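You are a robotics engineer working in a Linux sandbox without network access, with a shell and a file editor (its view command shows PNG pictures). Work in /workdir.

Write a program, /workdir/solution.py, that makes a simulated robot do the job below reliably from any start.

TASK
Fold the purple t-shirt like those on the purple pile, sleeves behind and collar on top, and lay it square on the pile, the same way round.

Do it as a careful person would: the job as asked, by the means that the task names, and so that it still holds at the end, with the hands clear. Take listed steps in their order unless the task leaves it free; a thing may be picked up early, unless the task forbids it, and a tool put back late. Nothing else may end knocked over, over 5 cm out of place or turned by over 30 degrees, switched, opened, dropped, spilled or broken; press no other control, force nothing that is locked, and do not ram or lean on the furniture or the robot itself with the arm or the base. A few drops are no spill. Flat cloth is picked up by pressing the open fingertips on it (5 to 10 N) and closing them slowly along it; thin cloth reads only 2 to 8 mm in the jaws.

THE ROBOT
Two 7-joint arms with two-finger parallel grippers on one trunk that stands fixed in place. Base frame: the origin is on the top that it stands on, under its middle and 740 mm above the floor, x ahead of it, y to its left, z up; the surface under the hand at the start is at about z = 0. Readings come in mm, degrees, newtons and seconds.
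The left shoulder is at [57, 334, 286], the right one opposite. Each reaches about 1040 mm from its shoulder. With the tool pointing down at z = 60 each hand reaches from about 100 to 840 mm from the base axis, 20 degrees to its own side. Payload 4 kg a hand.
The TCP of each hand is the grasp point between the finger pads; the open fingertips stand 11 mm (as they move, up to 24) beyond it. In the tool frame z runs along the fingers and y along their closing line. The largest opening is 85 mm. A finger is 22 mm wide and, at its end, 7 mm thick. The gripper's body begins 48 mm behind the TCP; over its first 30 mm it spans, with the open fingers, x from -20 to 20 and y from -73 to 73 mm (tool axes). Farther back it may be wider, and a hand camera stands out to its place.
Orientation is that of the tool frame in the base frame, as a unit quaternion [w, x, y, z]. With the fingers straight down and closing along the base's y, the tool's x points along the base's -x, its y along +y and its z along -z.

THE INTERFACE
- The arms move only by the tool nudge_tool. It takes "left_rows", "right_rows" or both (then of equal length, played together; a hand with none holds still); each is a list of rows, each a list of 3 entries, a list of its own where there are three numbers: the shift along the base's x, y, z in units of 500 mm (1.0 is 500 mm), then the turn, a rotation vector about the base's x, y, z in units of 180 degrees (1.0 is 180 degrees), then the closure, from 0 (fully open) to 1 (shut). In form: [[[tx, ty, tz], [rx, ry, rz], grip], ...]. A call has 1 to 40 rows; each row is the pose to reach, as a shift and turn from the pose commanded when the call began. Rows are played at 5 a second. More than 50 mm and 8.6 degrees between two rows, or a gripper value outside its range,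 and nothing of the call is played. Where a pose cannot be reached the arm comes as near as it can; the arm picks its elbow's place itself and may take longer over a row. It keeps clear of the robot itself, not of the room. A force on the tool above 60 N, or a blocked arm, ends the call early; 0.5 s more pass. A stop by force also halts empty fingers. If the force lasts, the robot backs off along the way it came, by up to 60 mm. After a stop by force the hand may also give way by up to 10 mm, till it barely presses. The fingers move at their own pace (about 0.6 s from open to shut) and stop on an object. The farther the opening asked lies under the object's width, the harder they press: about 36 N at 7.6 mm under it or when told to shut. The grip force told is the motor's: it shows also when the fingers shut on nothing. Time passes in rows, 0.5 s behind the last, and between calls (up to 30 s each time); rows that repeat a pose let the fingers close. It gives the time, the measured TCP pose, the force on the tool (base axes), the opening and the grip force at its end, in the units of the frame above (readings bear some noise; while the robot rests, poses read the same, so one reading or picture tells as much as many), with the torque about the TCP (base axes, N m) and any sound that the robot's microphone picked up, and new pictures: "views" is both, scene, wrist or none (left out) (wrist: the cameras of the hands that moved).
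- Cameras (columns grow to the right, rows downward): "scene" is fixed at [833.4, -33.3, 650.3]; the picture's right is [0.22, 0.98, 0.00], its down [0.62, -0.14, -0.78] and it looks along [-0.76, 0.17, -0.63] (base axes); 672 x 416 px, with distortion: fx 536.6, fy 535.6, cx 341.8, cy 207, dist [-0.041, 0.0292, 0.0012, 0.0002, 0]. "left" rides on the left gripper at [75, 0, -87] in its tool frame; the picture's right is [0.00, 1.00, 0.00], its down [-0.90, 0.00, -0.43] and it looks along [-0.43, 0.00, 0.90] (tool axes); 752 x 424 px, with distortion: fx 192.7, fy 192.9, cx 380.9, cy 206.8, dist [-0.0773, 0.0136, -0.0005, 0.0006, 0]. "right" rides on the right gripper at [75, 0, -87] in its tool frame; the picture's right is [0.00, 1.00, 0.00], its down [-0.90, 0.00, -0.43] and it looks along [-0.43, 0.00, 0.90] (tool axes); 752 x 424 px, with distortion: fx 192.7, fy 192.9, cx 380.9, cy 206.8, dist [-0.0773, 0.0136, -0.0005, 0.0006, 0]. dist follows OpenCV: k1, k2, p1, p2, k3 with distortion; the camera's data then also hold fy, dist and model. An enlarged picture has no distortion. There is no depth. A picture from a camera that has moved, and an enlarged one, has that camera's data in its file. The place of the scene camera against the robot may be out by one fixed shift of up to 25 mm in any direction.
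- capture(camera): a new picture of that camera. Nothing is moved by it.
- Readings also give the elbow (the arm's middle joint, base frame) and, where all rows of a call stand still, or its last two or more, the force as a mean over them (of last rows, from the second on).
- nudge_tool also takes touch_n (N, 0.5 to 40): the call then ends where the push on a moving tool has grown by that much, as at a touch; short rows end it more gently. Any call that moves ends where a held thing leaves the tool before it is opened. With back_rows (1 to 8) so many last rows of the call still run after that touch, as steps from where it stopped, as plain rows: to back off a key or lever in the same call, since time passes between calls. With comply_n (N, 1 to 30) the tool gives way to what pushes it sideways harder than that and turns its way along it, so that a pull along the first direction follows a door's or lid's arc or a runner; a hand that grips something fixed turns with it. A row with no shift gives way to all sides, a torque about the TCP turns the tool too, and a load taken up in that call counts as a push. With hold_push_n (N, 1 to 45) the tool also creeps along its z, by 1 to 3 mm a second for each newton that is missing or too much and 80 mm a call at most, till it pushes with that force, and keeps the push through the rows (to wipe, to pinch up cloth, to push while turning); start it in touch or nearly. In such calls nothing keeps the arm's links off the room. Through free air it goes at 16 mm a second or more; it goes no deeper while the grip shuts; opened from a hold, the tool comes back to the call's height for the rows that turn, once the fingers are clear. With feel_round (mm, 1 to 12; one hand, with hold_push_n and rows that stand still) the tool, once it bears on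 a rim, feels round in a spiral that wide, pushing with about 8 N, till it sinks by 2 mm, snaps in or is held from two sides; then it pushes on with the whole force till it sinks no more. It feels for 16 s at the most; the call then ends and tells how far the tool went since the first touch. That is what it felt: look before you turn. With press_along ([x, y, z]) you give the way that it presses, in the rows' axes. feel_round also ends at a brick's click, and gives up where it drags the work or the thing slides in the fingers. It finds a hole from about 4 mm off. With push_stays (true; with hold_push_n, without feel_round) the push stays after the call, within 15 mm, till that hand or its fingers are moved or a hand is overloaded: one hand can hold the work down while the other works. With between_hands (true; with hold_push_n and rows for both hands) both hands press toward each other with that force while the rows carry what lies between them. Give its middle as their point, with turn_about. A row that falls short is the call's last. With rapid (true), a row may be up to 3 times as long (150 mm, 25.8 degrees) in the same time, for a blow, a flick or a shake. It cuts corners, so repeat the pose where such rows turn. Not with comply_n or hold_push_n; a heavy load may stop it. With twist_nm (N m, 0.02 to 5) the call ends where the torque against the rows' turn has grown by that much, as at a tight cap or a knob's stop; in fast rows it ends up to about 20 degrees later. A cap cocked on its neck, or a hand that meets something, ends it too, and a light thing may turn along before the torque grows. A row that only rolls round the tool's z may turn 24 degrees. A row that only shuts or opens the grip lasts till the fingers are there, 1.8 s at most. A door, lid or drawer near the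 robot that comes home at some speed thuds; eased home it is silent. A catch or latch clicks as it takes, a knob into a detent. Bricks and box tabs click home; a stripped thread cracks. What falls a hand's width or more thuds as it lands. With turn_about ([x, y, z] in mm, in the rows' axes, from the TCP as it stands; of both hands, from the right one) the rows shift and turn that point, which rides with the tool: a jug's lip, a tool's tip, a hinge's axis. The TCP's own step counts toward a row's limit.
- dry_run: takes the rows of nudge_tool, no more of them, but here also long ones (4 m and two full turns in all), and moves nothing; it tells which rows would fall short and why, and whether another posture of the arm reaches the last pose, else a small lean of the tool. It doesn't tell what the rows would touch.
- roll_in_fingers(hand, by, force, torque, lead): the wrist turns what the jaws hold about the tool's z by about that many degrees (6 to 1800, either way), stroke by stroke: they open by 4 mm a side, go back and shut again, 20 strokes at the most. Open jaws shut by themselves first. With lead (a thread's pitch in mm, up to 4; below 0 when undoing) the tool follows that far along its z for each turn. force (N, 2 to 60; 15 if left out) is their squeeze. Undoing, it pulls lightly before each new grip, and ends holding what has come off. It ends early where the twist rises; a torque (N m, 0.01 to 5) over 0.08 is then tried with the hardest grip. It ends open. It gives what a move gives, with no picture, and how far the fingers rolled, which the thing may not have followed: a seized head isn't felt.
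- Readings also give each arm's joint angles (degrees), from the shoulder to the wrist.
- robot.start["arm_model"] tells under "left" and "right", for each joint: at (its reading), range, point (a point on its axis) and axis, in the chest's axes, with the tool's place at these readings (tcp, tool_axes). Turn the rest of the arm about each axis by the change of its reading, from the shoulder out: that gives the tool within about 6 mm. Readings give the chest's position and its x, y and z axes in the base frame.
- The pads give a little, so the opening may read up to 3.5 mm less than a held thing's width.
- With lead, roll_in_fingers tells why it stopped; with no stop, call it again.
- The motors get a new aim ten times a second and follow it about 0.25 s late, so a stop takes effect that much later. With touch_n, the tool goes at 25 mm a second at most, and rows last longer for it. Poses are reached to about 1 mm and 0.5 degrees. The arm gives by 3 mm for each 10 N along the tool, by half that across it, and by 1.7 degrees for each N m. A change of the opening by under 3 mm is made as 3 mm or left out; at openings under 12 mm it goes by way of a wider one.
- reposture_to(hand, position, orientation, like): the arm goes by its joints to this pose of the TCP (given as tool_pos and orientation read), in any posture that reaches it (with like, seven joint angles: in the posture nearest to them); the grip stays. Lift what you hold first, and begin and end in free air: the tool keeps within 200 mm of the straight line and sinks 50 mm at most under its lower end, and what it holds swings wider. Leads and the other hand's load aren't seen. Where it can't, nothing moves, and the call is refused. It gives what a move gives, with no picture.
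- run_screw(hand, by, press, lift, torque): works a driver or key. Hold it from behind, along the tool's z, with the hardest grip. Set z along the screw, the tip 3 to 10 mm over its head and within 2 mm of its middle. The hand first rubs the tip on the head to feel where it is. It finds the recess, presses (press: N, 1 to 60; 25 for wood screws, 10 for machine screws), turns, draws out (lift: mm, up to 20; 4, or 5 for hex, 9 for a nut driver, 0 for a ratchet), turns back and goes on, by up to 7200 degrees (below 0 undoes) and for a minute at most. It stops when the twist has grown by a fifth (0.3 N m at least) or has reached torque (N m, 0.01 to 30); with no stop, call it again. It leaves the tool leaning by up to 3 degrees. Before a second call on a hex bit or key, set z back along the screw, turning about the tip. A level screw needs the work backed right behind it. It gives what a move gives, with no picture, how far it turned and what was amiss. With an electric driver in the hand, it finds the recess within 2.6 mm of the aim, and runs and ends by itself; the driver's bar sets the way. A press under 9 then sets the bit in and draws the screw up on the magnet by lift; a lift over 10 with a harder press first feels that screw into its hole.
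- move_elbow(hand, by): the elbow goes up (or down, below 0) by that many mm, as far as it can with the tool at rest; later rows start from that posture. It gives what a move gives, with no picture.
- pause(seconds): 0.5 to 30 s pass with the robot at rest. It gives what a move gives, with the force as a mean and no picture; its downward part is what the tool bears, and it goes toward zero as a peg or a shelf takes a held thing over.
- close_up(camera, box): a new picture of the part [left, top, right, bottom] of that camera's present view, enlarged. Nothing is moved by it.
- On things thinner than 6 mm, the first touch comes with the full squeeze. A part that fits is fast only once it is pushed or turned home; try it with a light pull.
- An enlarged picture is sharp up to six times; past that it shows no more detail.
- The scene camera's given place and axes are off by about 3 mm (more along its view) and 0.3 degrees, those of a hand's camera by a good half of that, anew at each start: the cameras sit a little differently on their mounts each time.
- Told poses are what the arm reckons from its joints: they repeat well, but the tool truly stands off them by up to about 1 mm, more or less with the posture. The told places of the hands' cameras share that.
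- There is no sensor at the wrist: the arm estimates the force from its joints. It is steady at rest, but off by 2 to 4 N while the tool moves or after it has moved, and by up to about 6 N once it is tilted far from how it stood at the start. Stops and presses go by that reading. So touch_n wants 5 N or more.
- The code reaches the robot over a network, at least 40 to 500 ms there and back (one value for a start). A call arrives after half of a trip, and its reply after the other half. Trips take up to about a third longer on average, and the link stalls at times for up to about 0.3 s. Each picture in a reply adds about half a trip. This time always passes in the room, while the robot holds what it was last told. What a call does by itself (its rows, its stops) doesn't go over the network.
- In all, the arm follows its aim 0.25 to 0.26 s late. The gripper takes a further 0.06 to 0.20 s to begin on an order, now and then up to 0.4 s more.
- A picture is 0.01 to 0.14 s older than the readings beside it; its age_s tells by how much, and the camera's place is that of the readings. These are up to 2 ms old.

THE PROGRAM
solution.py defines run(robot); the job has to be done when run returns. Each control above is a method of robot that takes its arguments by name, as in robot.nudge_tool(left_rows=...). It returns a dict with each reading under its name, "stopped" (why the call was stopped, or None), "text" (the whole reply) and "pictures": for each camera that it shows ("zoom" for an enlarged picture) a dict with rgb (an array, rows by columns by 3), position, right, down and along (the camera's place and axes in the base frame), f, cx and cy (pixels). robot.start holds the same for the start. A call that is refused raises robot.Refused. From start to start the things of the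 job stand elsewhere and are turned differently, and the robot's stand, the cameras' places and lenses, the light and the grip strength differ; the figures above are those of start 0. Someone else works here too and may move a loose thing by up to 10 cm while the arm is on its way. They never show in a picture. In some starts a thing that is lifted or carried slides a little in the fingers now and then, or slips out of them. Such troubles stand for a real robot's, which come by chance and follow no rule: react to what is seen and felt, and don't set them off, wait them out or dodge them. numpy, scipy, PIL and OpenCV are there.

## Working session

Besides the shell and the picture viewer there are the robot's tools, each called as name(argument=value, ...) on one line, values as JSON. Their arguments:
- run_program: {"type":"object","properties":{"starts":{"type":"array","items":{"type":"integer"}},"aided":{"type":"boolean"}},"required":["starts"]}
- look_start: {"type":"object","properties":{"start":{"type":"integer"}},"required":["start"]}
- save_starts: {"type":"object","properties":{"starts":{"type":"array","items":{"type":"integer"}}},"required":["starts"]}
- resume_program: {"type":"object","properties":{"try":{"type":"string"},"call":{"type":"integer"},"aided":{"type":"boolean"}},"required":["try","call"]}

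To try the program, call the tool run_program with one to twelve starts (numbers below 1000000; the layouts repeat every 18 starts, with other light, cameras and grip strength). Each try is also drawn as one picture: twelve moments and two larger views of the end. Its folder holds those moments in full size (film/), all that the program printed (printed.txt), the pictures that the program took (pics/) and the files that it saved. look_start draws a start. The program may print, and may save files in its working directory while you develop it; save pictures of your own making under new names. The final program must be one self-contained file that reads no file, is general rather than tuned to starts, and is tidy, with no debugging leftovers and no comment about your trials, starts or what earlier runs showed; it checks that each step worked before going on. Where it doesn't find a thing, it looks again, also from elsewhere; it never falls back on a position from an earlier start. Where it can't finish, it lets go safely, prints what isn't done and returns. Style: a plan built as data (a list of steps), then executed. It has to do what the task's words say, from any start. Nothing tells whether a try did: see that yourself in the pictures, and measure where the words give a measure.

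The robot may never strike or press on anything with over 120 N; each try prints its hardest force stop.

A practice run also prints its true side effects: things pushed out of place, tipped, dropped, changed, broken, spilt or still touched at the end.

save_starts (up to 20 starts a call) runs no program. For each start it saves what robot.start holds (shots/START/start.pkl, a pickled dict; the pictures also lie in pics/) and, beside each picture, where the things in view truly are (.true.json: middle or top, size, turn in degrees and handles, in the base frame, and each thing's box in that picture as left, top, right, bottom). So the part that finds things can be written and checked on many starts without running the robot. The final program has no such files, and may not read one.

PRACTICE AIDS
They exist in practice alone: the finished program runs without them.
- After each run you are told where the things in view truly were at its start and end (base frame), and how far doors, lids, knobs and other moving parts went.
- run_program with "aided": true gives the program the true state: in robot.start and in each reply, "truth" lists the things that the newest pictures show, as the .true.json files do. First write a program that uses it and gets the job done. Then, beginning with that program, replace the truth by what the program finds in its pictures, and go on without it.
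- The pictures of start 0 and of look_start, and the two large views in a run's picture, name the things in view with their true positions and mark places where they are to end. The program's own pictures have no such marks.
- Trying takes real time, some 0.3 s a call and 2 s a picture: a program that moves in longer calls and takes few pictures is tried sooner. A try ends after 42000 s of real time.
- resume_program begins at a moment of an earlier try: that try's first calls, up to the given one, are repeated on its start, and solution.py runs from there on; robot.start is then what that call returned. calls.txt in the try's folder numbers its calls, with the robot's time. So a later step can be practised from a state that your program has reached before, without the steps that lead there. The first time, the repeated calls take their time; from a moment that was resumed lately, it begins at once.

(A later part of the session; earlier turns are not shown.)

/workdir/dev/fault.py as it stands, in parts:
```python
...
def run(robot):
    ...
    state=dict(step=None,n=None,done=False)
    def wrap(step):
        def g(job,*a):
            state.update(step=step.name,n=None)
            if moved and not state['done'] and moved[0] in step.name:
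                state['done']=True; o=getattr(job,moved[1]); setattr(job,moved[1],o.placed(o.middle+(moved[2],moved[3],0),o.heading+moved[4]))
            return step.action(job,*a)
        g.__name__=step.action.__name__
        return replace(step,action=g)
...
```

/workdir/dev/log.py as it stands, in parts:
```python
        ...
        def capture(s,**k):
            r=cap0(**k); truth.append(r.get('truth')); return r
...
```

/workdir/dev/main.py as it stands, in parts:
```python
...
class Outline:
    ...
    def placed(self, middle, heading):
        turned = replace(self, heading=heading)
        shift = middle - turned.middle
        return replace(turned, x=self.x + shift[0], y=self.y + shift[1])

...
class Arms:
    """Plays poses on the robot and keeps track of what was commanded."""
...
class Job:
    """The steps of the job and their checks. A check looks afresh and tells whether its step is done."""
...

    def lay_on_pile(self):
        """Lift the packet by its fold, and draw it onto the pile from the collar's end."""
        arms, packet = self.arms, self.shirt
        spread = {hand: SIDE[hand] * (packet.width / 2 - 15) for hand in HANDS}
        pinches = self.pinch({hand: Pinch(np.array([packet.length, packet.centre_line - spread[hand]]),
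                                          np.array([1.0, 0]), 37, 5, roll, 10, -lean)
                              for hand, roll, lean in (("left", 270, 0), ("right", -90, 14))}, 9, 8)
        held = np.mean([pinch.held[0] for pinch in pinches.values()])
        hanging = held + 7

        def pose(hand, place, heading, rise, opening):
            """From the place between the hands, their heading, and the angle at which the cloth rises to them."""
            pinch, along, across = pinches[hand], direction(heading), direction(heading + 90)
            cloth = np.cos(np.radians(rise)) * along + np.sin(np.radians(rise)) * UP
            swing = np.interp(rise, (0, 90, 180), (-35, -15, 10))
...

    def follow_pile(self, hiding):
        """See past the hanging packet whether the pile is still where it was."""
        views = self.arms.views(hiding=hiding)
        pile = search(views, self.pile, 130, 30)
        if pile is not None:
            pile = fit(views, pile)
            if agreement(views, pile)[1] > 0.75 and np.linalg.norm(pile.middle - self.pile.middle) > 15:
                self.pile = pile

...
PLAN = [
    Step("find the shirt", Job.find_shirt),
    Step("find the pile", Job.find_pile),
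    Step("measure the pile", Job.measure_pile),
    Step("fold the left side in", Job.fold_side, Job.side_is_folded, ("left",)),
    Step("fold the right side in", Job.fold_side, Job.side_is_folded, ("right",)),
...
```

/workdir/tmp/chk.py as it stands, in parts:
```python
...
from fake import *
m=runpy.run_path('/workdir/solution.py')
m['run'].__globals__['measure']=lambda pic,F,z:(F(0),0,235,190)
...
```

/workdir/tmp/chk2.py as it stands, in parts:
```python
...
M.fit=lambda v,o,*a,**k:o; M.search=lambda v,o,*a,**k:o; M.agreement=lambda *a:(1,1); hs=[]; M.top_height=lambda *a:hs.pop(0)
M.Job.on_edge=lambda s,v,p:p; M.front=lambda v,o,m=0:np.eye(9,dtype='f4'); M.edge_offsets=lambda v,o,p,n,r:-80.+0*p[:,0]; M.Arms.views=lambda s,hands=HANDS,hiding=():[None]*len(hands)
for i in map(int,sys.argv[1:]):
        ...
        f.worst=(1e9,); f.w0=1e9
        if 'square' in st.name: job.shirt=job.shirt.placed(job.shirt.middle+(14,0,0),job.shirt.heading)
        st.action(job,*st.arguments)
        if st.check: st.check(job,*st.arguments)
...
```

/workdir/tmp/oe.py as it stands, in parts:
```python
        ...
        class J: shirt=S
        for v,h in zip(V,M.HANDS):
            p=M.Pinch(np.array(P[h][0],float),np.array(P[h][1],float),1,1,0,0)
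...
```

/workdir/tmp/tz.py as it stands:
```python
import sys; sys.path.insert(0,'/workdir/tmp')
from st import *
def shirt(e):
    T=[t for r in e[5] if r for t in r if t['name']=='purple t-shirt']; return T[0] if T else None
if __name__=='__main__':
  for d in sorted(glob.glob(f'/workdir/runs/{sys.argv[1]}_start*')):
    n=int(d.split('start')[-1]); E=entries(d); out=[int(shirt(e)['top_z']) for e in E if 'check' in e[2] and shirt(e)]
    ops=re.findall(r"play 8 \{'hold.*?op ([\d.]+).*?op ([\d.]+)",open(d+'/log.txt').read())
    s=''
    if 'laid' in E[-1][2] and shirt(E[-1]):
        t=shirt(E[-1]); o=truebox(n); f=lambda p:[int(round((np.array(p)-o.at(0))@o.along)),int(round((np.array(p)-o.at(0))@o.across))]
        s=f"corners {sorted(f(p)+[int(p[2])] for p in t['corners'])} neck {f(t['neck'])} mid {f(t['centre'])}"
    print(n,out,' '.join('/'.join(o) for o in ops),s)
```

```bash
cd /workdir; sed -i "s/for v,h in zip(V,M.HANDS):/for v,h in zip(V,M.HANDS[::-1] if 'right' in st else M.HANDS):/" tmp/oe.py; python tmp/oe.py | tail -8
python - <<'E'
s=open('/workdir/tmp/chk2.py').read()
s=s.replace("M.front=lambda v,o,m=0:np.eye(9,dtype='f4');","M.front=lambda v,o,m=0:np.pad(np.eye(9,dtype='f4'),m//2);")
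s=s.replace("        if 'square' in st.name: job.shirt=job.shirt.placed(job.shirt.middle+(14,0,0),job.shirt.heading)\n","        if 'square' in st.name: job.shirt=job.shirt.placed(job.shirt.middle+(14,0,0),job.shirt.heading); job.is_square=lambda:False\n")
open('/workdir/tmp/chk2.py','w').write(s)
E
(for l in "0 1 2 3 4 5 6 7 8" "9 10 11 12 13 14 15 16 17"; do timeout 500 python tmp/chk2.py $l & done; wait) 2>&1 | sed 's/np.float64//g' | cut -c1-330
```

```text
55 lay_on_pile right -11.5 -11.5
64 lay_on_pile right -14.8 -14.5
65 lay_on_pile right -14.8 -14.5
67 lay_on_pile right 0.0 -43.5
fold_in_half 46 [-4.1 -4.1] [2.6 2.5] [3 3]
fold_side('left',) 48 [-2.1 -2. ] [2.1 2.1] [2 2]
fold_side('right',) 46 [3.2 3.5] [2.7 3. ] [0 0]
lay_on_pile 46 [-2.3 -3. ] [4.1 7.3] [2 1]
0 103 187 [(184, 184), (88, 46), (121, 89), (42, 42), (208, 206), (188, 188), (42, 42), (197, 197)]
9 103 189 [(184, 184), (108, 104), (61, 21), (42, 42), (190, 190), (223, 209), (42, 42), (260, 259)]
1 103 188 [(184, 184), (84, 35), (112, 112), (41, 41), (154, 154), (196, 196), (42, 42), (193, 193)]
10 103 188 [(184, 184), (59, 59), (87, 80), (41, 41), (208, 205), (223, 209), (42, 42), (260, 260)]
2 103 188 [(184, 184), (124, 110), (80, 31), (42, 42), (208, 208), (223, 209), (42, 42), (260, 260)]
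11 103 187 [(184, 184), (104, 86), (80, 30), (30, 30), (208, 208), (223, 209), (42, 42), (228, 228)]
12 103 193 [(122, 122), (88, 47), (108, 78), (41, 41), (174, 174), (122, 122), (37, 37), (120, 120)]
3 103 189 [(184, 184), (96, 96), (77, 56), (41, 41), (188, 188), (220, 209), (42, 42), (217, 217)]
4 103 192 [(153, 153), (86, 45), (123, 92), (41, 41), (187, 187), (153, 153), (42, 20), (141, 141)]
13 103 191 [(172, 172), (61, 28), (105, 101), (42, 42), (178, 178), (172, 172), (42, 42), (168, 168)]
5 103 191 [(156, 156), (82, 54), (89, 60), (42, 42), (184, 184), (156, 156), (23, -12), (166, 166)]
14 103 197 [(116, 116), (116, 92), (34, 16), (41, 41), (117, 117), (116, 116), (37, 37), (118, 118)]
6 103 194 [(134, 134), (108, 88), (93, 62), (41, 41), (189, 189), (134, 134), (32, 32), (144, 144)]
15 103 187 [(184, 184), (84, 84), (82, 53), (41, 41), (208, 208), (223, 209), (42, 42), (260, 260)]
16 103 187 [(184, 184), (74, 61), (113, 84), (41, 41), (208, 208), (223, 209), (42, 42), (236, 236)]
7 103 188 [(184, 184), (118, 118), (80, 24), (41, 41), (208, 206), (222, 209), (42, 42), (223, 223)]
8 103 188 [(184, 184), (49, 49), (124, 92), (42, 42), (208, 208), (214, 209), (42, 42), (200, 200)]
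17 103 192 [(175, 175), (81, 22), (95, 95), (30, 30), (134, 134), (175, 175), (42, 42), (170, 170)]
```

```bash
cd /workdir; cat > dev/build.py <<'E'
import re,textwrap
main=open('/workdir/dev/main.py').read(); fault=open('/workdir/dev/fault.py').read()
f=textwrap.dedent(main[main.index("    def lay_on_pile("):main.index("    def follow_pile(")]).replace("def lay_on_pile(","def lay_one(")
assert 'SIDE[hand] * (packet.width / 2 - 15)' in f and '(("left", 270, 0), ("right", -90, 14))' in f
f=f.replace('SIDE[hand] * (packet.width / 2 - 15)','0').replace('(("left", 270, 0), ("right", -90, 14))','(("left", 270, 0),)')
open('/workdir/solution.py','w').write(main+open('/workdir/dev/log.py').read()+'\n'+f+"lay_one.__name__='lay_on_pile'\n"+fault)
E
python - <<'E'
s=open('/workdir/dev/fault.py').read()
s=s[:s.index('MOVED={')]
s=s.replace("    def wrap(step):\n","""    if layout in ONE: PLAN[:]=[replace(s,action=lay_one) if s.action is Job.lay_on_pile else s for s in PLAN]; print('one hand')
    play1=Arms.play; marks=[]
    def play(s,ways,**o):
        rest=play1(s,ways,**o)
        if 'lay the' in state['step'] and state['n'] in (3,4,5):
            r=robot.capture(camera='left'); marks.append((state['n'],r['pictures'],robot.capture(camera='scene')['pictures'],r.get('truth'))); pickle.dump(marks,open('marks.pkl','wb'))
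        return rest
    Arms.play=play
    def wrap(step):
""")
s+="MOVED={}\nONE=(0,3,7)\nSLIPS={16:('left side','left',1,5),10:('hem to','right',3,5)}\n"
open('/workdir/dev/fault.py','w').write(s)
E
python dev/build.py; python - <<'E'
import sys; sys.path.insert(0,'/workdir'); import solution; print(solution.lay_one, solution.ONE)
E
```

```text
<function lay_one at 0x7ff04714e3e0> (0, 3, 7)
```

run_program(starts=[71,72,74,75,77,79,80,81,82,83,88,101], aided=true)

```text
start 71: the program ran to its end; ended at 261 s after 127 calls; force stops 0; side effects: none; picture: runs/013_start71/film.png
truly, at the start (base frame, mm): purple t-shirt middle [288.0, -73.0, 2.0], its own corners (two of the hem, then the upper outer ends) [[490.0, 128.0, 2.0], [543.0, -201.0, 2.0], [214.0, -340.0, 3.0], [135.0, 158.0, 3.0]], the middle of its top edge [88.0, -105.0, 2.0], 100% lying open; folded purple t-shirt middle [328.0, 382.0, 52.0], turned 118.0 degrees; folded purple t-shirt middle [326.0, 380.0, 31.0], turned 119.0 degrees; folded purple t-shirt middle [327.0, 388.0, 10.0], turned 117.0 degrees
truly, at the end (base frame, mm): purple t-shirt middle [338.0, 384.0, 75.0], its own corners (two of the hem, then the upper outer ends) [[274.0, 288.0, 71.0], [212.0, 389.0, 68.0], [307.0, 334.0, 68.0], [291.0, 401.0, 78.0]], the middle of its top edge [246.0, 322.0, 66.0], 28% lying open; folded purple t-shirt middle [328.0, 382.0, 52.0], turned 118.0 degrees; folded purple t-shirt middle [326.0, 380.0, 31.0], turned 119.0 degrees; folded purple t-shirt middle [327.0, 388.0, 10.0], turned 117.0 degrees
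layout 17 None None
The shirt lies folded on the pile.
end x=228.0 y=324.3 heading=29.6 length=219.4 left=83.9 right=92.9 height=86.0 real 4890

start 72: the program ran to its end; ended at 243 s after 127 calls; force stops 0; side effects: none; picture: runs/013_start72/film.png
truly, at the start (base frame, mm): purple t-shirt middle [335.0, 17.0, 2.0], its own corners (two of the hem, then the upper outer ends) [[540.0, 216.0, 2.0], [588.0, -114.0, 2.0], [258.0, -249.0, 3.0], [184.0, 250.0, 3.0]], the middle of its top edge [134.0, -13.0, 2.0], 100% lying open; folded purple t-shirt middle [346.0, 442.0, 52.0], turned 79.0 degrees; folded purple t-shirt middle [341.0, 446.0, 31.0], turned 80.0 degrees; folded purple t-shirt middle [347.0, 449.0, 10.0], turned 77.0 degrees
truly, at the end (base frame, mm): purple t-shirt middle [336.0, 443.0, 85.0], its own corners (two of the hem, then the upper outer ends) [[275.0, 426.0, 64.0], [297.0, 495.0, 64.0], [280.0, 400.0, 80.0], [295.0, 473.0, 92.0]], the middle of its top edge [247.0, 448.0, 92.0], 23% lying open; folded purple t-shirt middle [346.0, 442.0, 52.0], turned 79.0 degrees; folded purple t-shirt middle [341.0, 446.0, 31.0], turned 80.0 degrees
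layout 0 None None
one hand
lay the packet on the pile: the shirt does not look like those on the pile. Not done: lay the packet on the pile; square it with the pile
end x=237.0 y=463.8 heading=-10.2 length=222.2 left=85.9 right=93.7 height=75.0 real 4372

start 74: the program ran to its end; ended at 294 s after 127 calls; force stops 0; side effects: none; picture: runs/013_start74/film.png
truly, at the start (base frame, mm): purple t-shirt middle [331.0, 44.0, 2.0], its own corners (two of the hem, then the upper outer ends) [[581.0, 181.0, 2.0], [540.0, -150.0, 2.0], [186.0, -193.0, 3.0], [248.0, 308.0, 3.0]], the middle of its top edge [130.0, 68.0, 2.0], 100% lying open; folded purple t-shirt middle [443.0, 449.0, 52.0], turned 93.0 degrees; folded purple t-shirt middle [435.0, 441.0, 31.0], turned 94.0 degrees; folded purple t-shirt middle [440.0, 449.0, 10.0], turned 91.0 degrees
truly, at the end (base frame, mm): purple t-shirt middle [455.0, 455.0, 76.0], its own corners (two of the hem, then the upper outer ends) [[355.0, 406.0, 72.0], [340.0, 506.0, 70.0], [410.0, 407.0, 75.0], [430.0, 491.0, 85.0]], the middle of its top edge [341.0, 453.0, 65.0], 27% lying open; folded purple t-shirt middle [443.0, 449.0, 52.0], turned 93.0 degrees; folded purple t-shirt middle [435.0, 441.0, 31.0], turned 94.0 degrees; folded purple t-shirt middle [440.0, 449.0, 10.0], turned 91.0 degrees
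layout 2 None None
The shirt lies folded on the pile.
end x=325.5 y=450.0 heading=3.4 length=218.6 left=85.6 right=90.9 height=90.0 real 5559

start 75: the program ran to its end; ended at 258 s after 127 calls; force stops 0; side effects: none; picture: runs/013_start75/film.png
truly, at the start (base frame, mm): purple t-shirt middle [288.0, 13.0, 2.0], its own corners (two of the hem, then the upper outer ends) [[537.0, 153.0, 2.0], [500.0, -178.0, 2.0], [146.0, -225.0, 3.0], [202.0, 276.0, 3.0]], the middle of its top edge [86.0, 35.0, 2.0], 100% lying open; folded purple t-shirt middle [373.0, 491.0, 52.0], turned 78.0 degrees; folded purple t-shirt middle [368.0, 495.0, 31.0], turned 79.0 degrees; folded purple t-shirt middle [375.0, 498.0, 10.0], turned 77.0 degrees
truly, at the end (base frame, mm): purple t-shirt middle [383.0, 485.0, 76.0], its own corners (two of the hem, then the upper outer ends) [[278.0, 452.0, 75.0], [275.0, 519.0, 68.0], [369.0, 432.0, 75.0], [377.0, 513.0, 75.0]], the middle of its top edge [277.0, 501.0, 66.0], 26% lying open; folded purple t-shirt middle [373.0, 491.0, 52.0], turned 78.0 degrees
layout 3 None None
one hand
lay the packet on the pile: the shirt does not look like those on the pile. Not done: lay the packet on the pile; square it with the pile
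end x=264.6 y=514.4 heading=-11.2 length=218.2 left=87.4 right=89.0 height=76.0 real 4581

start 77: the program ran to its end; ended at 275 s after 128 calls; force stops 0; side effects: none; picture: runs/013_start77/film.png
truly, at the start (base frame, mm): purple t-shirt middle [368.0, -3.0, 2.0], its own corners (two of the hem, then the upper outer ends) [[597.0, 166.0, 2.0], [601.0, -167.0, 2.0], [256.0, -257.0, 3.0], [250.0, 248.0, 3.0]], the middle of its top edge [165.0, -6.0, 2.0], 100% lying open; folded purple t-shirt middle [313.0, 453.0, 52.0], turned 57.0 degrees; folded purple t-shirt middle [308.0, 448.0, 31.0], turned 58.0 degrees; folded purple t-shirt middle [316.0, 450.0, 10.0], turned 56.0 degrees
truly, at the end (base frame, mm): purple t-shirt middle [329.0, 448.0, 74.0], its own corners (two of the hem, then the upper outer ends) [[214.0, 467.0, 72.0], [261.0, 543.0, 73.0], [276.0, 412.0, 71.0], [336.0, 500.0, 77.0]], the middle of its top edge [234.0, 510.0, 69.0], 27% lying open; folded purple t-shirt middle [313.0, 453.0, 52.0], turned 57.0 degrees; folded purple t-shirt middle [308.0, 448.0, 31.0], turned 58.0 degrees; folded purple t-shirt middle [316.0, 450.0, 10.0], turned 56.0 degrees
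layout 5 None None
The shirt lies folded on the pile.
end x=227.2 y=521.7 heading=-32.0 length=219.3 left=83.4 right=93.0 height=82.0 real 5305

start 79: the program ran to its end; ended at 244 s after 126 calls; force stops 0; side effects: none; picture: runs/013_start79/film.png
truly, at the start (base frame, mm): purple t-shirt middle [307.0, 47.0, 2.0], its own corners (two of the hem, then the upper outer ends) [[565.0, 169.0, 2.0], [504.0, -159.0, 2.0], [148.0, -180.0, 3.0], [240.0, 316.0, 3.0]], the middle of its top edge [108.0, 84.0, 2.0], 100% lying open; folded purple t-shirt middle [377.0, 477.0, 52.0], turned 87.0 degrees; folded purple t-shirt middle [371.0, 474.0, 31.0], turned 88.0 degrees; folded purple t-shirt middle [377.0, 482.0, 10.0], turned 86.0 degrees
truly, at the end (base frame, mm): purple t-shirt middle [398.0, 479.0, 77.0], its own corners (two of the hem, then the upper outer ends) [[283.0, 434.0, 76.0], [291.0, 507.0, 68.0], [379.0, 436.0, 80.0], [387.0, 531.0, 79.0]], the middle of its top edge [290.0, 487.0, 64.0], 25% lying open; folded purple t-shirt middle [377.0, 477.0, 52.0], turned 87.0 degrees; folded purple t-shirt middle [371.0, 474.0, 31.0], turned 88.0 degrees; folded purple t-shirt middle [377.0, 482.0, 10.0], turned 86.0 degrees
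layout 7 None None
one hand
The shirt lies folded on the pile.
end x=272.6 y=491.5 heading=-1.6 length=216.6 left=82.4 right=92.9 height=85.0 real 4442

start 80: the program ran to its end; ended at 289 s after 128 calls; force stops 0; side effects: none; picture: runs/013_start80/film.png
truly, at the start (base frame, mm): purple t-shirt middle [306.0, 45.0, 2.0], its own corners (two of the hem, then the upper outer ends) [[500.0, 254.0, 2.0], [566.0, -72.0, 2.0], [243.0, -225.0, 3.0], [143.0, 270.0, 3.0]], the middle of its top edge [107.0, 5.0, 2.0], 100% lying open; folded purple t-shirt middle [358.0, 525.0, 52.0], turned 111.0 degrees; folded purple t-shirt middle [355.0, 521.0, 31.0], turned 112.0 degrees; folded purple t-shirt middle [357.0, 526.0, 10.0], turned 109.0 degrees
truly, at the end (base frame, mm): purple t-shirt middle [385.0, 530.0, 76.0], its own corners (two of the hem, then the upper outer ends) [[310.0, 451.0, 68.0], [254.0, 540.0, 68.0], [352.0, 476.0, 79.0], [349.0, 551.0, 79.0]], the middle of its top edge [291.0, 483.0, 67.0], 27% lying open; folded purple t-shirt middle [358.0, 525.0, 52.0], turned 111.0 degrees; folded purple t-shirt middle [355.0, 521.0, 31.0], turned 112.0 degrees; folded purple t-shirt middle [357.0, 526.0, 10.0], turned 109.0 degrees
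layout 8 None None
The shirt lies folded on the pile.
end x=270.5 y=489.1 heading=21.8 length=219.8 left=82.4 right=94.1 height=92.0 real 5219

start 81: the program ran to its end; ended at 276 s after 127 calls; force stops 0; side effects: none; picture: runs/013_start81/film.png
truly, at the start (base frame, mm): purple t-shirt middle [288.0, 33.0, 2.0], its own corners (two of the hem, then the upper outer ends) [[555.0, 133.0, 2.0], [468.0, -189.0, 2.0], [111.0, -181.0, 3.0], [243.0, 306.0, 3.0]], the middle of its top edge [92.0, 86.0, 2.0], 100% lying open; folded purple t-shirt middle [412.0, 443.0, 52.0], turned 110.0 degrees; folded purple t-shirt middle [409.0, 439.0, 31.0], turned 111.0 degrees; folded purple t-shirt middle [411.0, 444.0, 10.0], turned 109.0 degrees
truly, at the end (base frame, mm): purple t-shirt middle [418.0, 448.0, 74.0], its own corners (two of the hem, then the upper outer ends) [[341.0, 359.0, 68.0], [300.0, 461.0, 68.0], [389.0, 398.0, 70.0], [370.0, 472.0, 75.0]], the middle of its top edge [314.0, 415.0, 66.0], 28% lying open; folded purple t-shirt middle [412.0, 443.0, 52.0], turned 110.0 degrees; folded purple t-shirt middle [409.0, 439.0, 31.0], turned 111.0 degrees; folded purple t-shirt middle [411.0, 444.0, 10.0], turned 109.0 degrees
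layout 9 None None
The shirt lies folded on the pile.
end x=298.0 y=408.9 heading=21.1 length=221.0 left=87.1 right=91.5 height=83.0 real 5139

start 82: the program ran to its end; ended at 254 s after 100 calls; force stops 0; side effects: none; picture: runs/013_start82/film.png
truly, at the start (base frame, mm): purple t-shirt middle [276.0, 19.0, 2.0], its own corners (two of the hem, then the upper outer ends) [[503.0, 192.0, 2.0], [512.0, -141.0, 2.0], [168.0, -237.0, 3.0], [154.0, 268.0, 3.0]], the middle of its top edge [73.0, 13.0, 2.0], 100% lying open; folded purple t-shirt middle [422.0, 451.0, 52.0], turned 68.0 degrees; folded purple t-shirt middle [416.0, 448.0, 31.0], turned 69.0 degrees; folded purple t-shirt middle [424.0, 449.0, 10.0], turned 66.0 degrees
truly, at the end (base frame, mm): purple t-shirt middle [497.0, 35.0, -7.0], its own corners (two of the hem, then the upper outer ends) [[653.0, 56.0, -106.0], [656.0, -56.0, -79.0], [398.0, 74.0, 19.0], [407.0, -6.0, 17.0]], the middle of its top edge [309.0, 22.0, 2.0], 41% lying open
layout 10 None ('hem to', 'right', 3, 5)
opening after 0.0
fold the hem to the collar: the cloth slipped from a hand
fold the hem to the collar: the shirt has moved
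fold the hem to the collar: the shirt has moved
fold the hem to the collar: 3 tries did not do it. Not done: fold the hem to the collar; turn the packet round; look at the pile again; lay the packet on the pile; square it with the pile
end x=296.7 y=21.3 heading=1.7 length=449.3 left=96.2 right=84.2 height=4.0 real 3411

start 83: the program ran to its end; ended at 244 s after 114 calls; force stops 1, the hardest at 62 N; side effects: none; picture: runs/013_start83/film.png
truly, at the start (base frame, mm): purple t-shirt middle [355.0, 71.0, 2.0], its own corners (two of the hem, then the upper outer ends) [[592.0, 229.0, 2.0], [580.0, -104.0, 2.0], [232.0, -176.0, 3.0], [250.0, 328.0, 3.0]], the middle of its top edge [152.0, 79.0, 2.0], 100% lying open; folded purple t-shirt middle [387.0, 498.0, 52.0], turned 120.0 degrees; folded purple t-shirt middle [386.0, 495.0, 31.0], turned 121.0 degrees; folded purple t-shirt middle [387.0, 503.0, 10.0], turned 119.0 degrees
truly, at the end (base frame, mm): purple t-shirt middle [421.0, 510.0, 76.0], its own corners (two of the hem, then the upper outer ends) [[465.0, 629.0, 43.0], [534.0, 488.0, 53.0], [432.0, 549.0, 68.0], [472.0, 534.0, 68.0]], the middle of its top edge [511.0, 543.0, 49.0], 27% lying open; folded purple t-shirt middle [387.0, 498.0, 52.0], turned 120.0 degrees; folded purple t-shirt middle [386.0, 495.0, 31.0], turned 121.0 degrees; folded purple t-shirt middle [387.0, 503.0, 10.0], turned 119.0 degrees
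layout 11 None None
lay the packet on the pile: a hand fell short of its aim
lay the packet on the pile: a move was stopped (stopped in row 9 (left hand): the force on the tool passed its limit at 62 N (the readings are from after the stop) (hand on the other arm); the commanded pose is now the measured one). Not done: lay the packet on the pile; square it with the pile
end x=492.4 y=561.0 heading=-149.4 length=217.2 left=93.8 right=83.0 height=75.0 real 5062

start 88: the program ran to its end; ended at 291 s after 144 calls; force stops 0; side effects: none; picture: runs/013_start88/film.png
truly, at the start (base frame, mm): purple t-shirt middle [317.0, 29.0, 2.0], its own corners (two of the hem, then the upper outer ends) [[527.0, 222.0, 2.0], [566.0, -109.0, 2.0], [232.0, -235.0, 3.0], [173.0, 267.0, 3.0]], the middle of its top edge [116.0, 6.0, 2.0], 100% lying open; folded purple t-shirt middle [389.0, 459.0, 52.0], turned 99.0 degrees; folded purple t-shirt middle [383.0, 448.0, 31.0], turned 100.0 degrees; folded purple t-shirt middle [387.0, 455.0, 10.0], turned 97.0 degrees
truly, at the end (base frame, mm): purple t-shirt middle [408.0, 461.0, 75.0], its own corners (two of the hem, then the upper outer ends) [[316.0, 385.0, 70.0], [291.0, 486.0, 67.0], [363.0, 433.0, 70.0], [393.0, 464.0, 87.0]], the middle of its top edge [301.0, 446.0, 66.0], 28% lying open; folded purple t-shirt middle [389.0, 459.0, 52.0], turned 99.0 degrees; folded purple t-shirt middle [383.0, 448.0, 31.0], turned 100.0 degrees; folded purple t-shirt middle [387.0, 455.0, 10.0], turned 97.0 degrees
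layout 16 None ('left side', 'left', 1, 5)
opening after 0.0
fold the left side in: the cloth slipped from a hand
The shirt lies folded on the pile.
end x=283.0 y=452.2 heading=10.2 length=219.9 left=83.9 right=92.6 height=90.0 real 5052

start 101: the program ran to its end; ended at 274 s after 128 calls; force stops 0; side effects: none; picture: runs/013_start101/film.png
truly, at the start (base frame, mm): purple t-shirt middle [355.0, 71.0, 2.0], its own corners (two of the hem, then the upper outer ends) [[592.0, 229.0, 2.0], [580.0, -104.0, 2.0], [232.0, -176.0, 3.0], [250.0, 328.0, 3.0]], the middle of its top edge [152.0, 79.0, 2.0], 100% lying open; folded purple t-shirt middle [387.0, 498.0, 52.0], turned 120.0 degrees; folded purple t-shirt middle [386.0, 495.0, 31.0], turned 121.0 degrees; folded purple t-shirt middle [387.0, 503.0, 10.0], turned 119.0 degrees
truly, at the end (base frame, mm): purple t-shirt middle [393.0, 506.0, 75.0], its own corners (two of the hem, then the upper outer ends) [[328.0, 411.0, 67.0], [279.0, 497.0, 68.0], [394.0, 437.0, 72.0], [341.0, 536.0, 77.0]], the middle of its top edge [287.0, 465.0, 64.0], 28% lying open; folded purple t-shirt middle [387.0, 498.0, 52.0], turned 120.0 degrees; folded purple t-shirt middle [386.0, 495.0, 31.0], turned 121.0 degrees; folded purple t-shirt middle [387.0, 503.0, 10.0], turned 119.0 degrees
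layout 11 None None
The shirt lies folded on the pile.
end x=274.7 y=459.2 heading=30.9 length=218.9 left=83.2 right=92.6 height=84.0 real 5304
```

```bash
cd /workdir; grep -v "play\|views" runs/013_start83/log.txt | cut -c1-200 | head -8; grep -A40 lay_on_pile runs/013_start83/log.txt | cut -c1-330; for d in runs/01[0-3]*; do echo -n "${d#runs/} "; grep -A12 "find_pile" $d/log.txt | grep "=>" | sed 's/.*pile//' | awk '{printf "%s %s %s | ",$1,$2,$3}'; echo; done; python tmp/lz.py 013 is_on_pile 4 71 74 77 80 81 101 88 72 75 79
```

```text
0 find_shirt
92   => shirt x=138.1 y=81.1 heading=-2.4 length=450.4 height=2.0 | pile None
92 find_pile
92   => shirt x=138.1 y=81.1 heading=-2.4 length=450.4 height=2.0 | pile x=318.2 y=590.3 heading=-60.0 length=227.5 left=90.0 right=90.0 height=40.0
92 measure_pile
146   => shirt x=138.1 y=81.1 heading=-2.4 length=450.4 height=2.0 | pile x=492.1 y=561.4 heading=-149.1 length=217.7 left=93.4 right=83.3 height=55.0
146 fold_side('left',)
1198   => shirt x=138.1 y=81.1 heading=-2.4 length=450.4 height=2.0 | pile x=492.1 y=561.4 heading=-149.1 length=217.7 left=93.4 right=83.3 height=55.0
3741 lay_on_pile
3752   play 2  t 199.1 late 2.4  l [376, 544, 280, 120, 0, 0, 42] err [-0.0, -1.0, -0.2] op 41.5 F [0, 0, 1] r [430, -340, 220, -90, 0, 0, 42] err [0.7, -0.1, 0.7] op 41.5 F [1, 0, 0]
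3811   play 2  t 214.5 late 1.5  l [371, 87, 50, 269, 10, 0, 42] err [-0.6, -0.4, 0.2] op 41.5 F [0, 0, 0] r [369, -67, 53, -91, 10, -14, 42] err [-0.2, -0.2, -0.1] op 41.5 F [0, 0, -1]
3816   views 14 ['left', 'right']
3841   play 2  t 216.1 late 1.2  l [369, 87, 8, 269, 10, 0, 42] err [0.2, -0.4, -0.0] op 41.5 F [-2, 2, 2] r [369, -67, 11, -91, 10, -14, 42] err [0.1, 0.2, -0.1] op 41.5 F [1, -1, -1]
3973   play 8 {'hold_push_n': 9} t 218.3 late 0.6  l [388, 87, 8, 269, 10, 0, 0] err [1.0, -2.0, -1.2] op 7.5 F [-3, 0, 8] r [387, -67, 11, -91, 10, -14, 0] err [0.4, 2.8, -4.7] op 8.5 F [-2, 0, 7]
4125   play 11  t 221.3 late 0.8  l [488, 86, 265, 269, -15, 0, 0] err [-0.6, 1.6, -3.9] op 7.5 F [-2, -1, 0] r [486, -68, 264, -91, -15, -14, 0] err [1.7, -1.3, -3.8] op 7.5 F [1, 1, -2]
4622   play 18  t 231.4 late 6.5  l [565, 504, 283, 121, -15, 0, 0] err [7.9, -11.8, 0.7] op 6.8 F [0, 0, -1] r [487, 636, 304, -239, -90, 31, 0] err [-1.1, -17.6, -3.0] op 7.2 F [0, 0, -3]
4724   play 3  t 233.5 late 1.5  l [565, 504, 283, 121, -15, 0, 0] err [-0.3, -0.8, 0.7] op 6.8 F [1, 1, 0] r [487, 636, 304, -239, -90, 31, 0] err [-0.9, -0.2, 0.3] op 7.2 F [1, 0, -3]
4745   views 15 ['left', 'right']
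4950   play 13  t 237.7 late 1.6  l [366, 386, 79, 121, -33, 20, 0] err [80.5, 45.2, 108.8] op 6.8 F [0, -2, 12] r [287, 518, 79, -239, -37, 7, 0] err [58.8, 39.4, 83.2] op 7.2 F [-2, 5, -10]
4950   EXC Amiss('a hand fell short of its aim')
4950   => shirt x=492.4 y=561.0 heading=-149.4 length=217.2 left=93.8 right=83.0 height=75.0 | pile x=492.4 y=561.0 heading=-149.4 length=217.2 left=93.8 right=83.0 height=55.0
5047   play 4  t 239.5 late 1.0  l [446, 431, 188, 121, -20, 0, 36] err [-0.3, -0.4, -2.3] op 36.0 F [3, 0, 5] r [346, 557, 162, -240, -35, 27, 36] err [-1.1, -0.7, -3.1] op 36.0 F [-3, 0, -6]
5047 is_on_pile
5056   play 2  t 242.3 late 2.4 stopped in row 9 (left hand): the force on the tool passed its limit at 62 N (the readings are from after the stop) (hand on the other arm); the commanded pose is now the measured one r [360, -190, 190, -240, 0, 0, 85] err [-46.6, 505.8, -2.2] op 56.8 F [-8, -21, -4]
5056   EXC Amiss('a move was stopped (stopped in row 9 (left hand): the force on the tool passed its limit at 62 N (the readings are from after the stop) (hand on the other arm); the commanded pose is now the measured one)')
5056   => shirt x=492.4 y=561.0 heading=-149.4 length=217.2 left=93.8 right=83.0 height=75.0 | pile x=492.4 y=561.0 heading=-149.4 length=217.2 left=93.8 right=83.0 height=55.0
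5062   play 4  t 243.7 late 0.6  l [428, 369, 180, 142, -11, -7, 36] err [-2.7, -11.4, -1.9] op 36.0 F [-2, 2, -1] r [313, 316, 188, -232, -21, 14, 57] err [5.2, 10.7, 1.6] op 56.8 F [1, 1, -1]
010_start18 
010_start20 
010_start22 
010_start23 
010_start26 
010_start27 
010_start29 
010_start31 
010_start32 
010_start33 
010_start34 
010_start35 
011_start37 x=241.2 y=370.5 heading=15.0 | x=246.0 y=358.5 heading=16.8 | 
011_start39 x=264.0 y=523.7 heading=-15.0 | x=266.4 y=512.9 heading=-10.9 | 
011_start40 x=182.0 y=525.2 heading=-5.0 | x=187.6 y=534.5 heading=-9.7 | 
011_start41 x=215.4 y=504.3 heading=-30.0 | x=219.7 y=511.4 heading=-32.4 | 
011_start42 x=175.8 y=461.8 heading=0.0 | x=179.7 y=452.3 heading=1.0 | 
011_start43 x=260.0 y=501.9 heading=-5.0 | x=269.1 y=485.6 heading=-1.9 | 
011_start44 x=246.1 y=486.7 heading=20.0 | x=253.4 y=485.4 heading=21.7 | 
011_start46 x=315.2 y=496.3 heading=-20.0 | x=322.4 y=487.5 heading=-21.1 | 
011_start47 x=276.6 y=455.1 heading=25.0 | x=290.9 y=443.8 heading=31.1 | 
011_start48 x=162.0 y=462.9 heading=15.0 | x=166.7 y=453.8 heading=16.4 | 
011_start50 x=156.7 y=440.7 heading=20.0 | x=164.7 y=440.3 heading=20.6 | 
011_start53 x=224.0 y=335.2 heading=25.0 | x=231.5 y=327.5 heading=29.4 | 
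012_start54 x=238.1 y=462.3 heading=-15.0 | x=239.4 y=461.3 heading=-10.2 | 
012_start55 x=235.8 y=354.7 heading=20.0 | x=242.6 y=360.1 heading=16.9 | 
012_start56 x=334.3 y=459.5 heading=0.0 | x=334.7 y=445.5 heading=3.0 | 
012_start59 x=215.5 y=507.6 heading=-30.0 | x=219.4 y=511.9 heading=-32.5 | 
012_start61 x=259.8 y=492.9 heading=-5.0 | x=269.3 y=478.3 heading=-2.2 | 
012_start62 x=247.8 y=484.0 heading=20.0 | x=251.0 y=486.0 heading=21.7 | 
012_start63 x=299.9 y=408.0 heading=20.0 | x=309.5 y=406.7 heading=21.1 | 
012_start64 x=313.5 y=498.8 heading=-20.0 | x=317.1 y=493.5 heading=-21.0 | 
012_start65 x=282.7 y=456.5 heading=25.0 | x=289.4 y=445.6 heading=31.0 | 
012_start67 x=219.0 y=348.5 heading=25.0 | x=228.2 y=337.2 heading=28.1 | 
012_start69 x=323.0 y=480.1 heading=-5.0 | x=328.4 y=475.1 heading=-5.9 | 
012_start70 x=276.8 y=448.7 heading=5.0 | x=282.5 y=443.8 heading=9.9 | 
013_start101 x=285.0 y=456.6 heading=25.0 | x=293.9 y=443.4 heading=30.6 | 
013_start71 x=221.5 y=336.2 heading=25.0 | x=230.2 y=328.6 heading=29.3 | 
013_start72 x=236.8 y=465.8 heading=-5.0 | x=236.5 y=463.4 heading=-10.4 | 
013_start74 x=324.9 y=443.1 heading=5.0 | x=333.5 y=445.0 heading=3.3 | 
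013_start75 x=269.4 y=530.1 heading=-15.0 | x=264.6 y=514.0 heading=-11.1 | 
013_start77 x=217.5 y=504.3 heading=-30.0 | x=224.5 y=512.1 heading=-32.4 | 
013_start79 x=260.7 y=493.9 heading=-5.0 | x=270.0 y=481.8 heading=-1.7 | 
013_start80 x=250.3 y=500.0 heading=20.0 | x=259.8 y=484.5 heading=21.7 | 
013_start81 x=300.0 y=405.8 heading=20.0 | x=306.8 y=402.2 heading=20.8 | 
013_start82 x=319.8 y=504.2 heading=-20.0 | x=320.1 y=489.2 heading=-21.6 | 
013_start83 x=318.2 y=590.3 heading=-60.0 | x=492.1 y=561.4 heading=-149.1 | 
013_start88 x=271.2 y=459.1 heading=5.0 | x=280.9 y=441.2 heading=10.0 | 
71 top 100 corners [[30, -104, 76], [30, 103, 71], [210, -93, 92], [218, 79, 78]] neck [15, -15] mid [125, -3] hem [[24, -58], [16, 60]]
74 top 98 corners [[32, -92, 66], [21, 98, 85], [216, -85, 82], [223, 86, 88]] neck [14, 9] mid [128, 5] hem [[25, -38], [16, 62]]
77 top 93 corners [[31, -85, 85], [16, 85, 83], [223, -83, 80], [223, 91, 89]] neck [17, 5] mid [131, 5] hem [[24, -42], [22, 47]]
80 top 103 corners [[54, -104, 73], [34, 92, 64], [232, -88, 96], [236, 79, 81]] neck [37, -15] mid [141, -5] hem [[43, -52], [23, 51]]
81 top 101 corners [[29, -99, 68], [24, 106, 82], [211, -80, 93], [221, 83, 81]] neck [13, 7] mid [122, 3] hem [[19, -55], [15, 55]]
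101 top 97 corners [[10, -70, 72], [22, 101, 75], [203, -82, 80], [225, 85, 88]] neck [11, 21] mid [124, 4] hem [[20, -46], [20, 53]]
88 top 98 corners [[39, -98, 71], [34, 100, 72], [227, -86, 85], [229, 86, 87]] neck [26, 1] mid [134, -1] hem [[31, -62], [22, 42]]
72 top 125 corners [[18, -77, 75], [34, 67, 77], [204, -57, 74], [174, 88, 86]] neck [16, -13] mid [104, -1] hem [[48, -29], [56, 43]]
75 top 102 corners [[41, -111, 65], [4, 55, 90], [225, -78, 80], [209, 92, 82]] neck [19, -10] mid [126, -4] hem [[30, -58], [13, 7]]
79 top 97 corners [[29, -78, 82], [22, 80, 84], [229, -79, 81], [228, 88, 73]] neck [27, 5] mid [135, 3] hem [[23, -48], [27, 25]]
```

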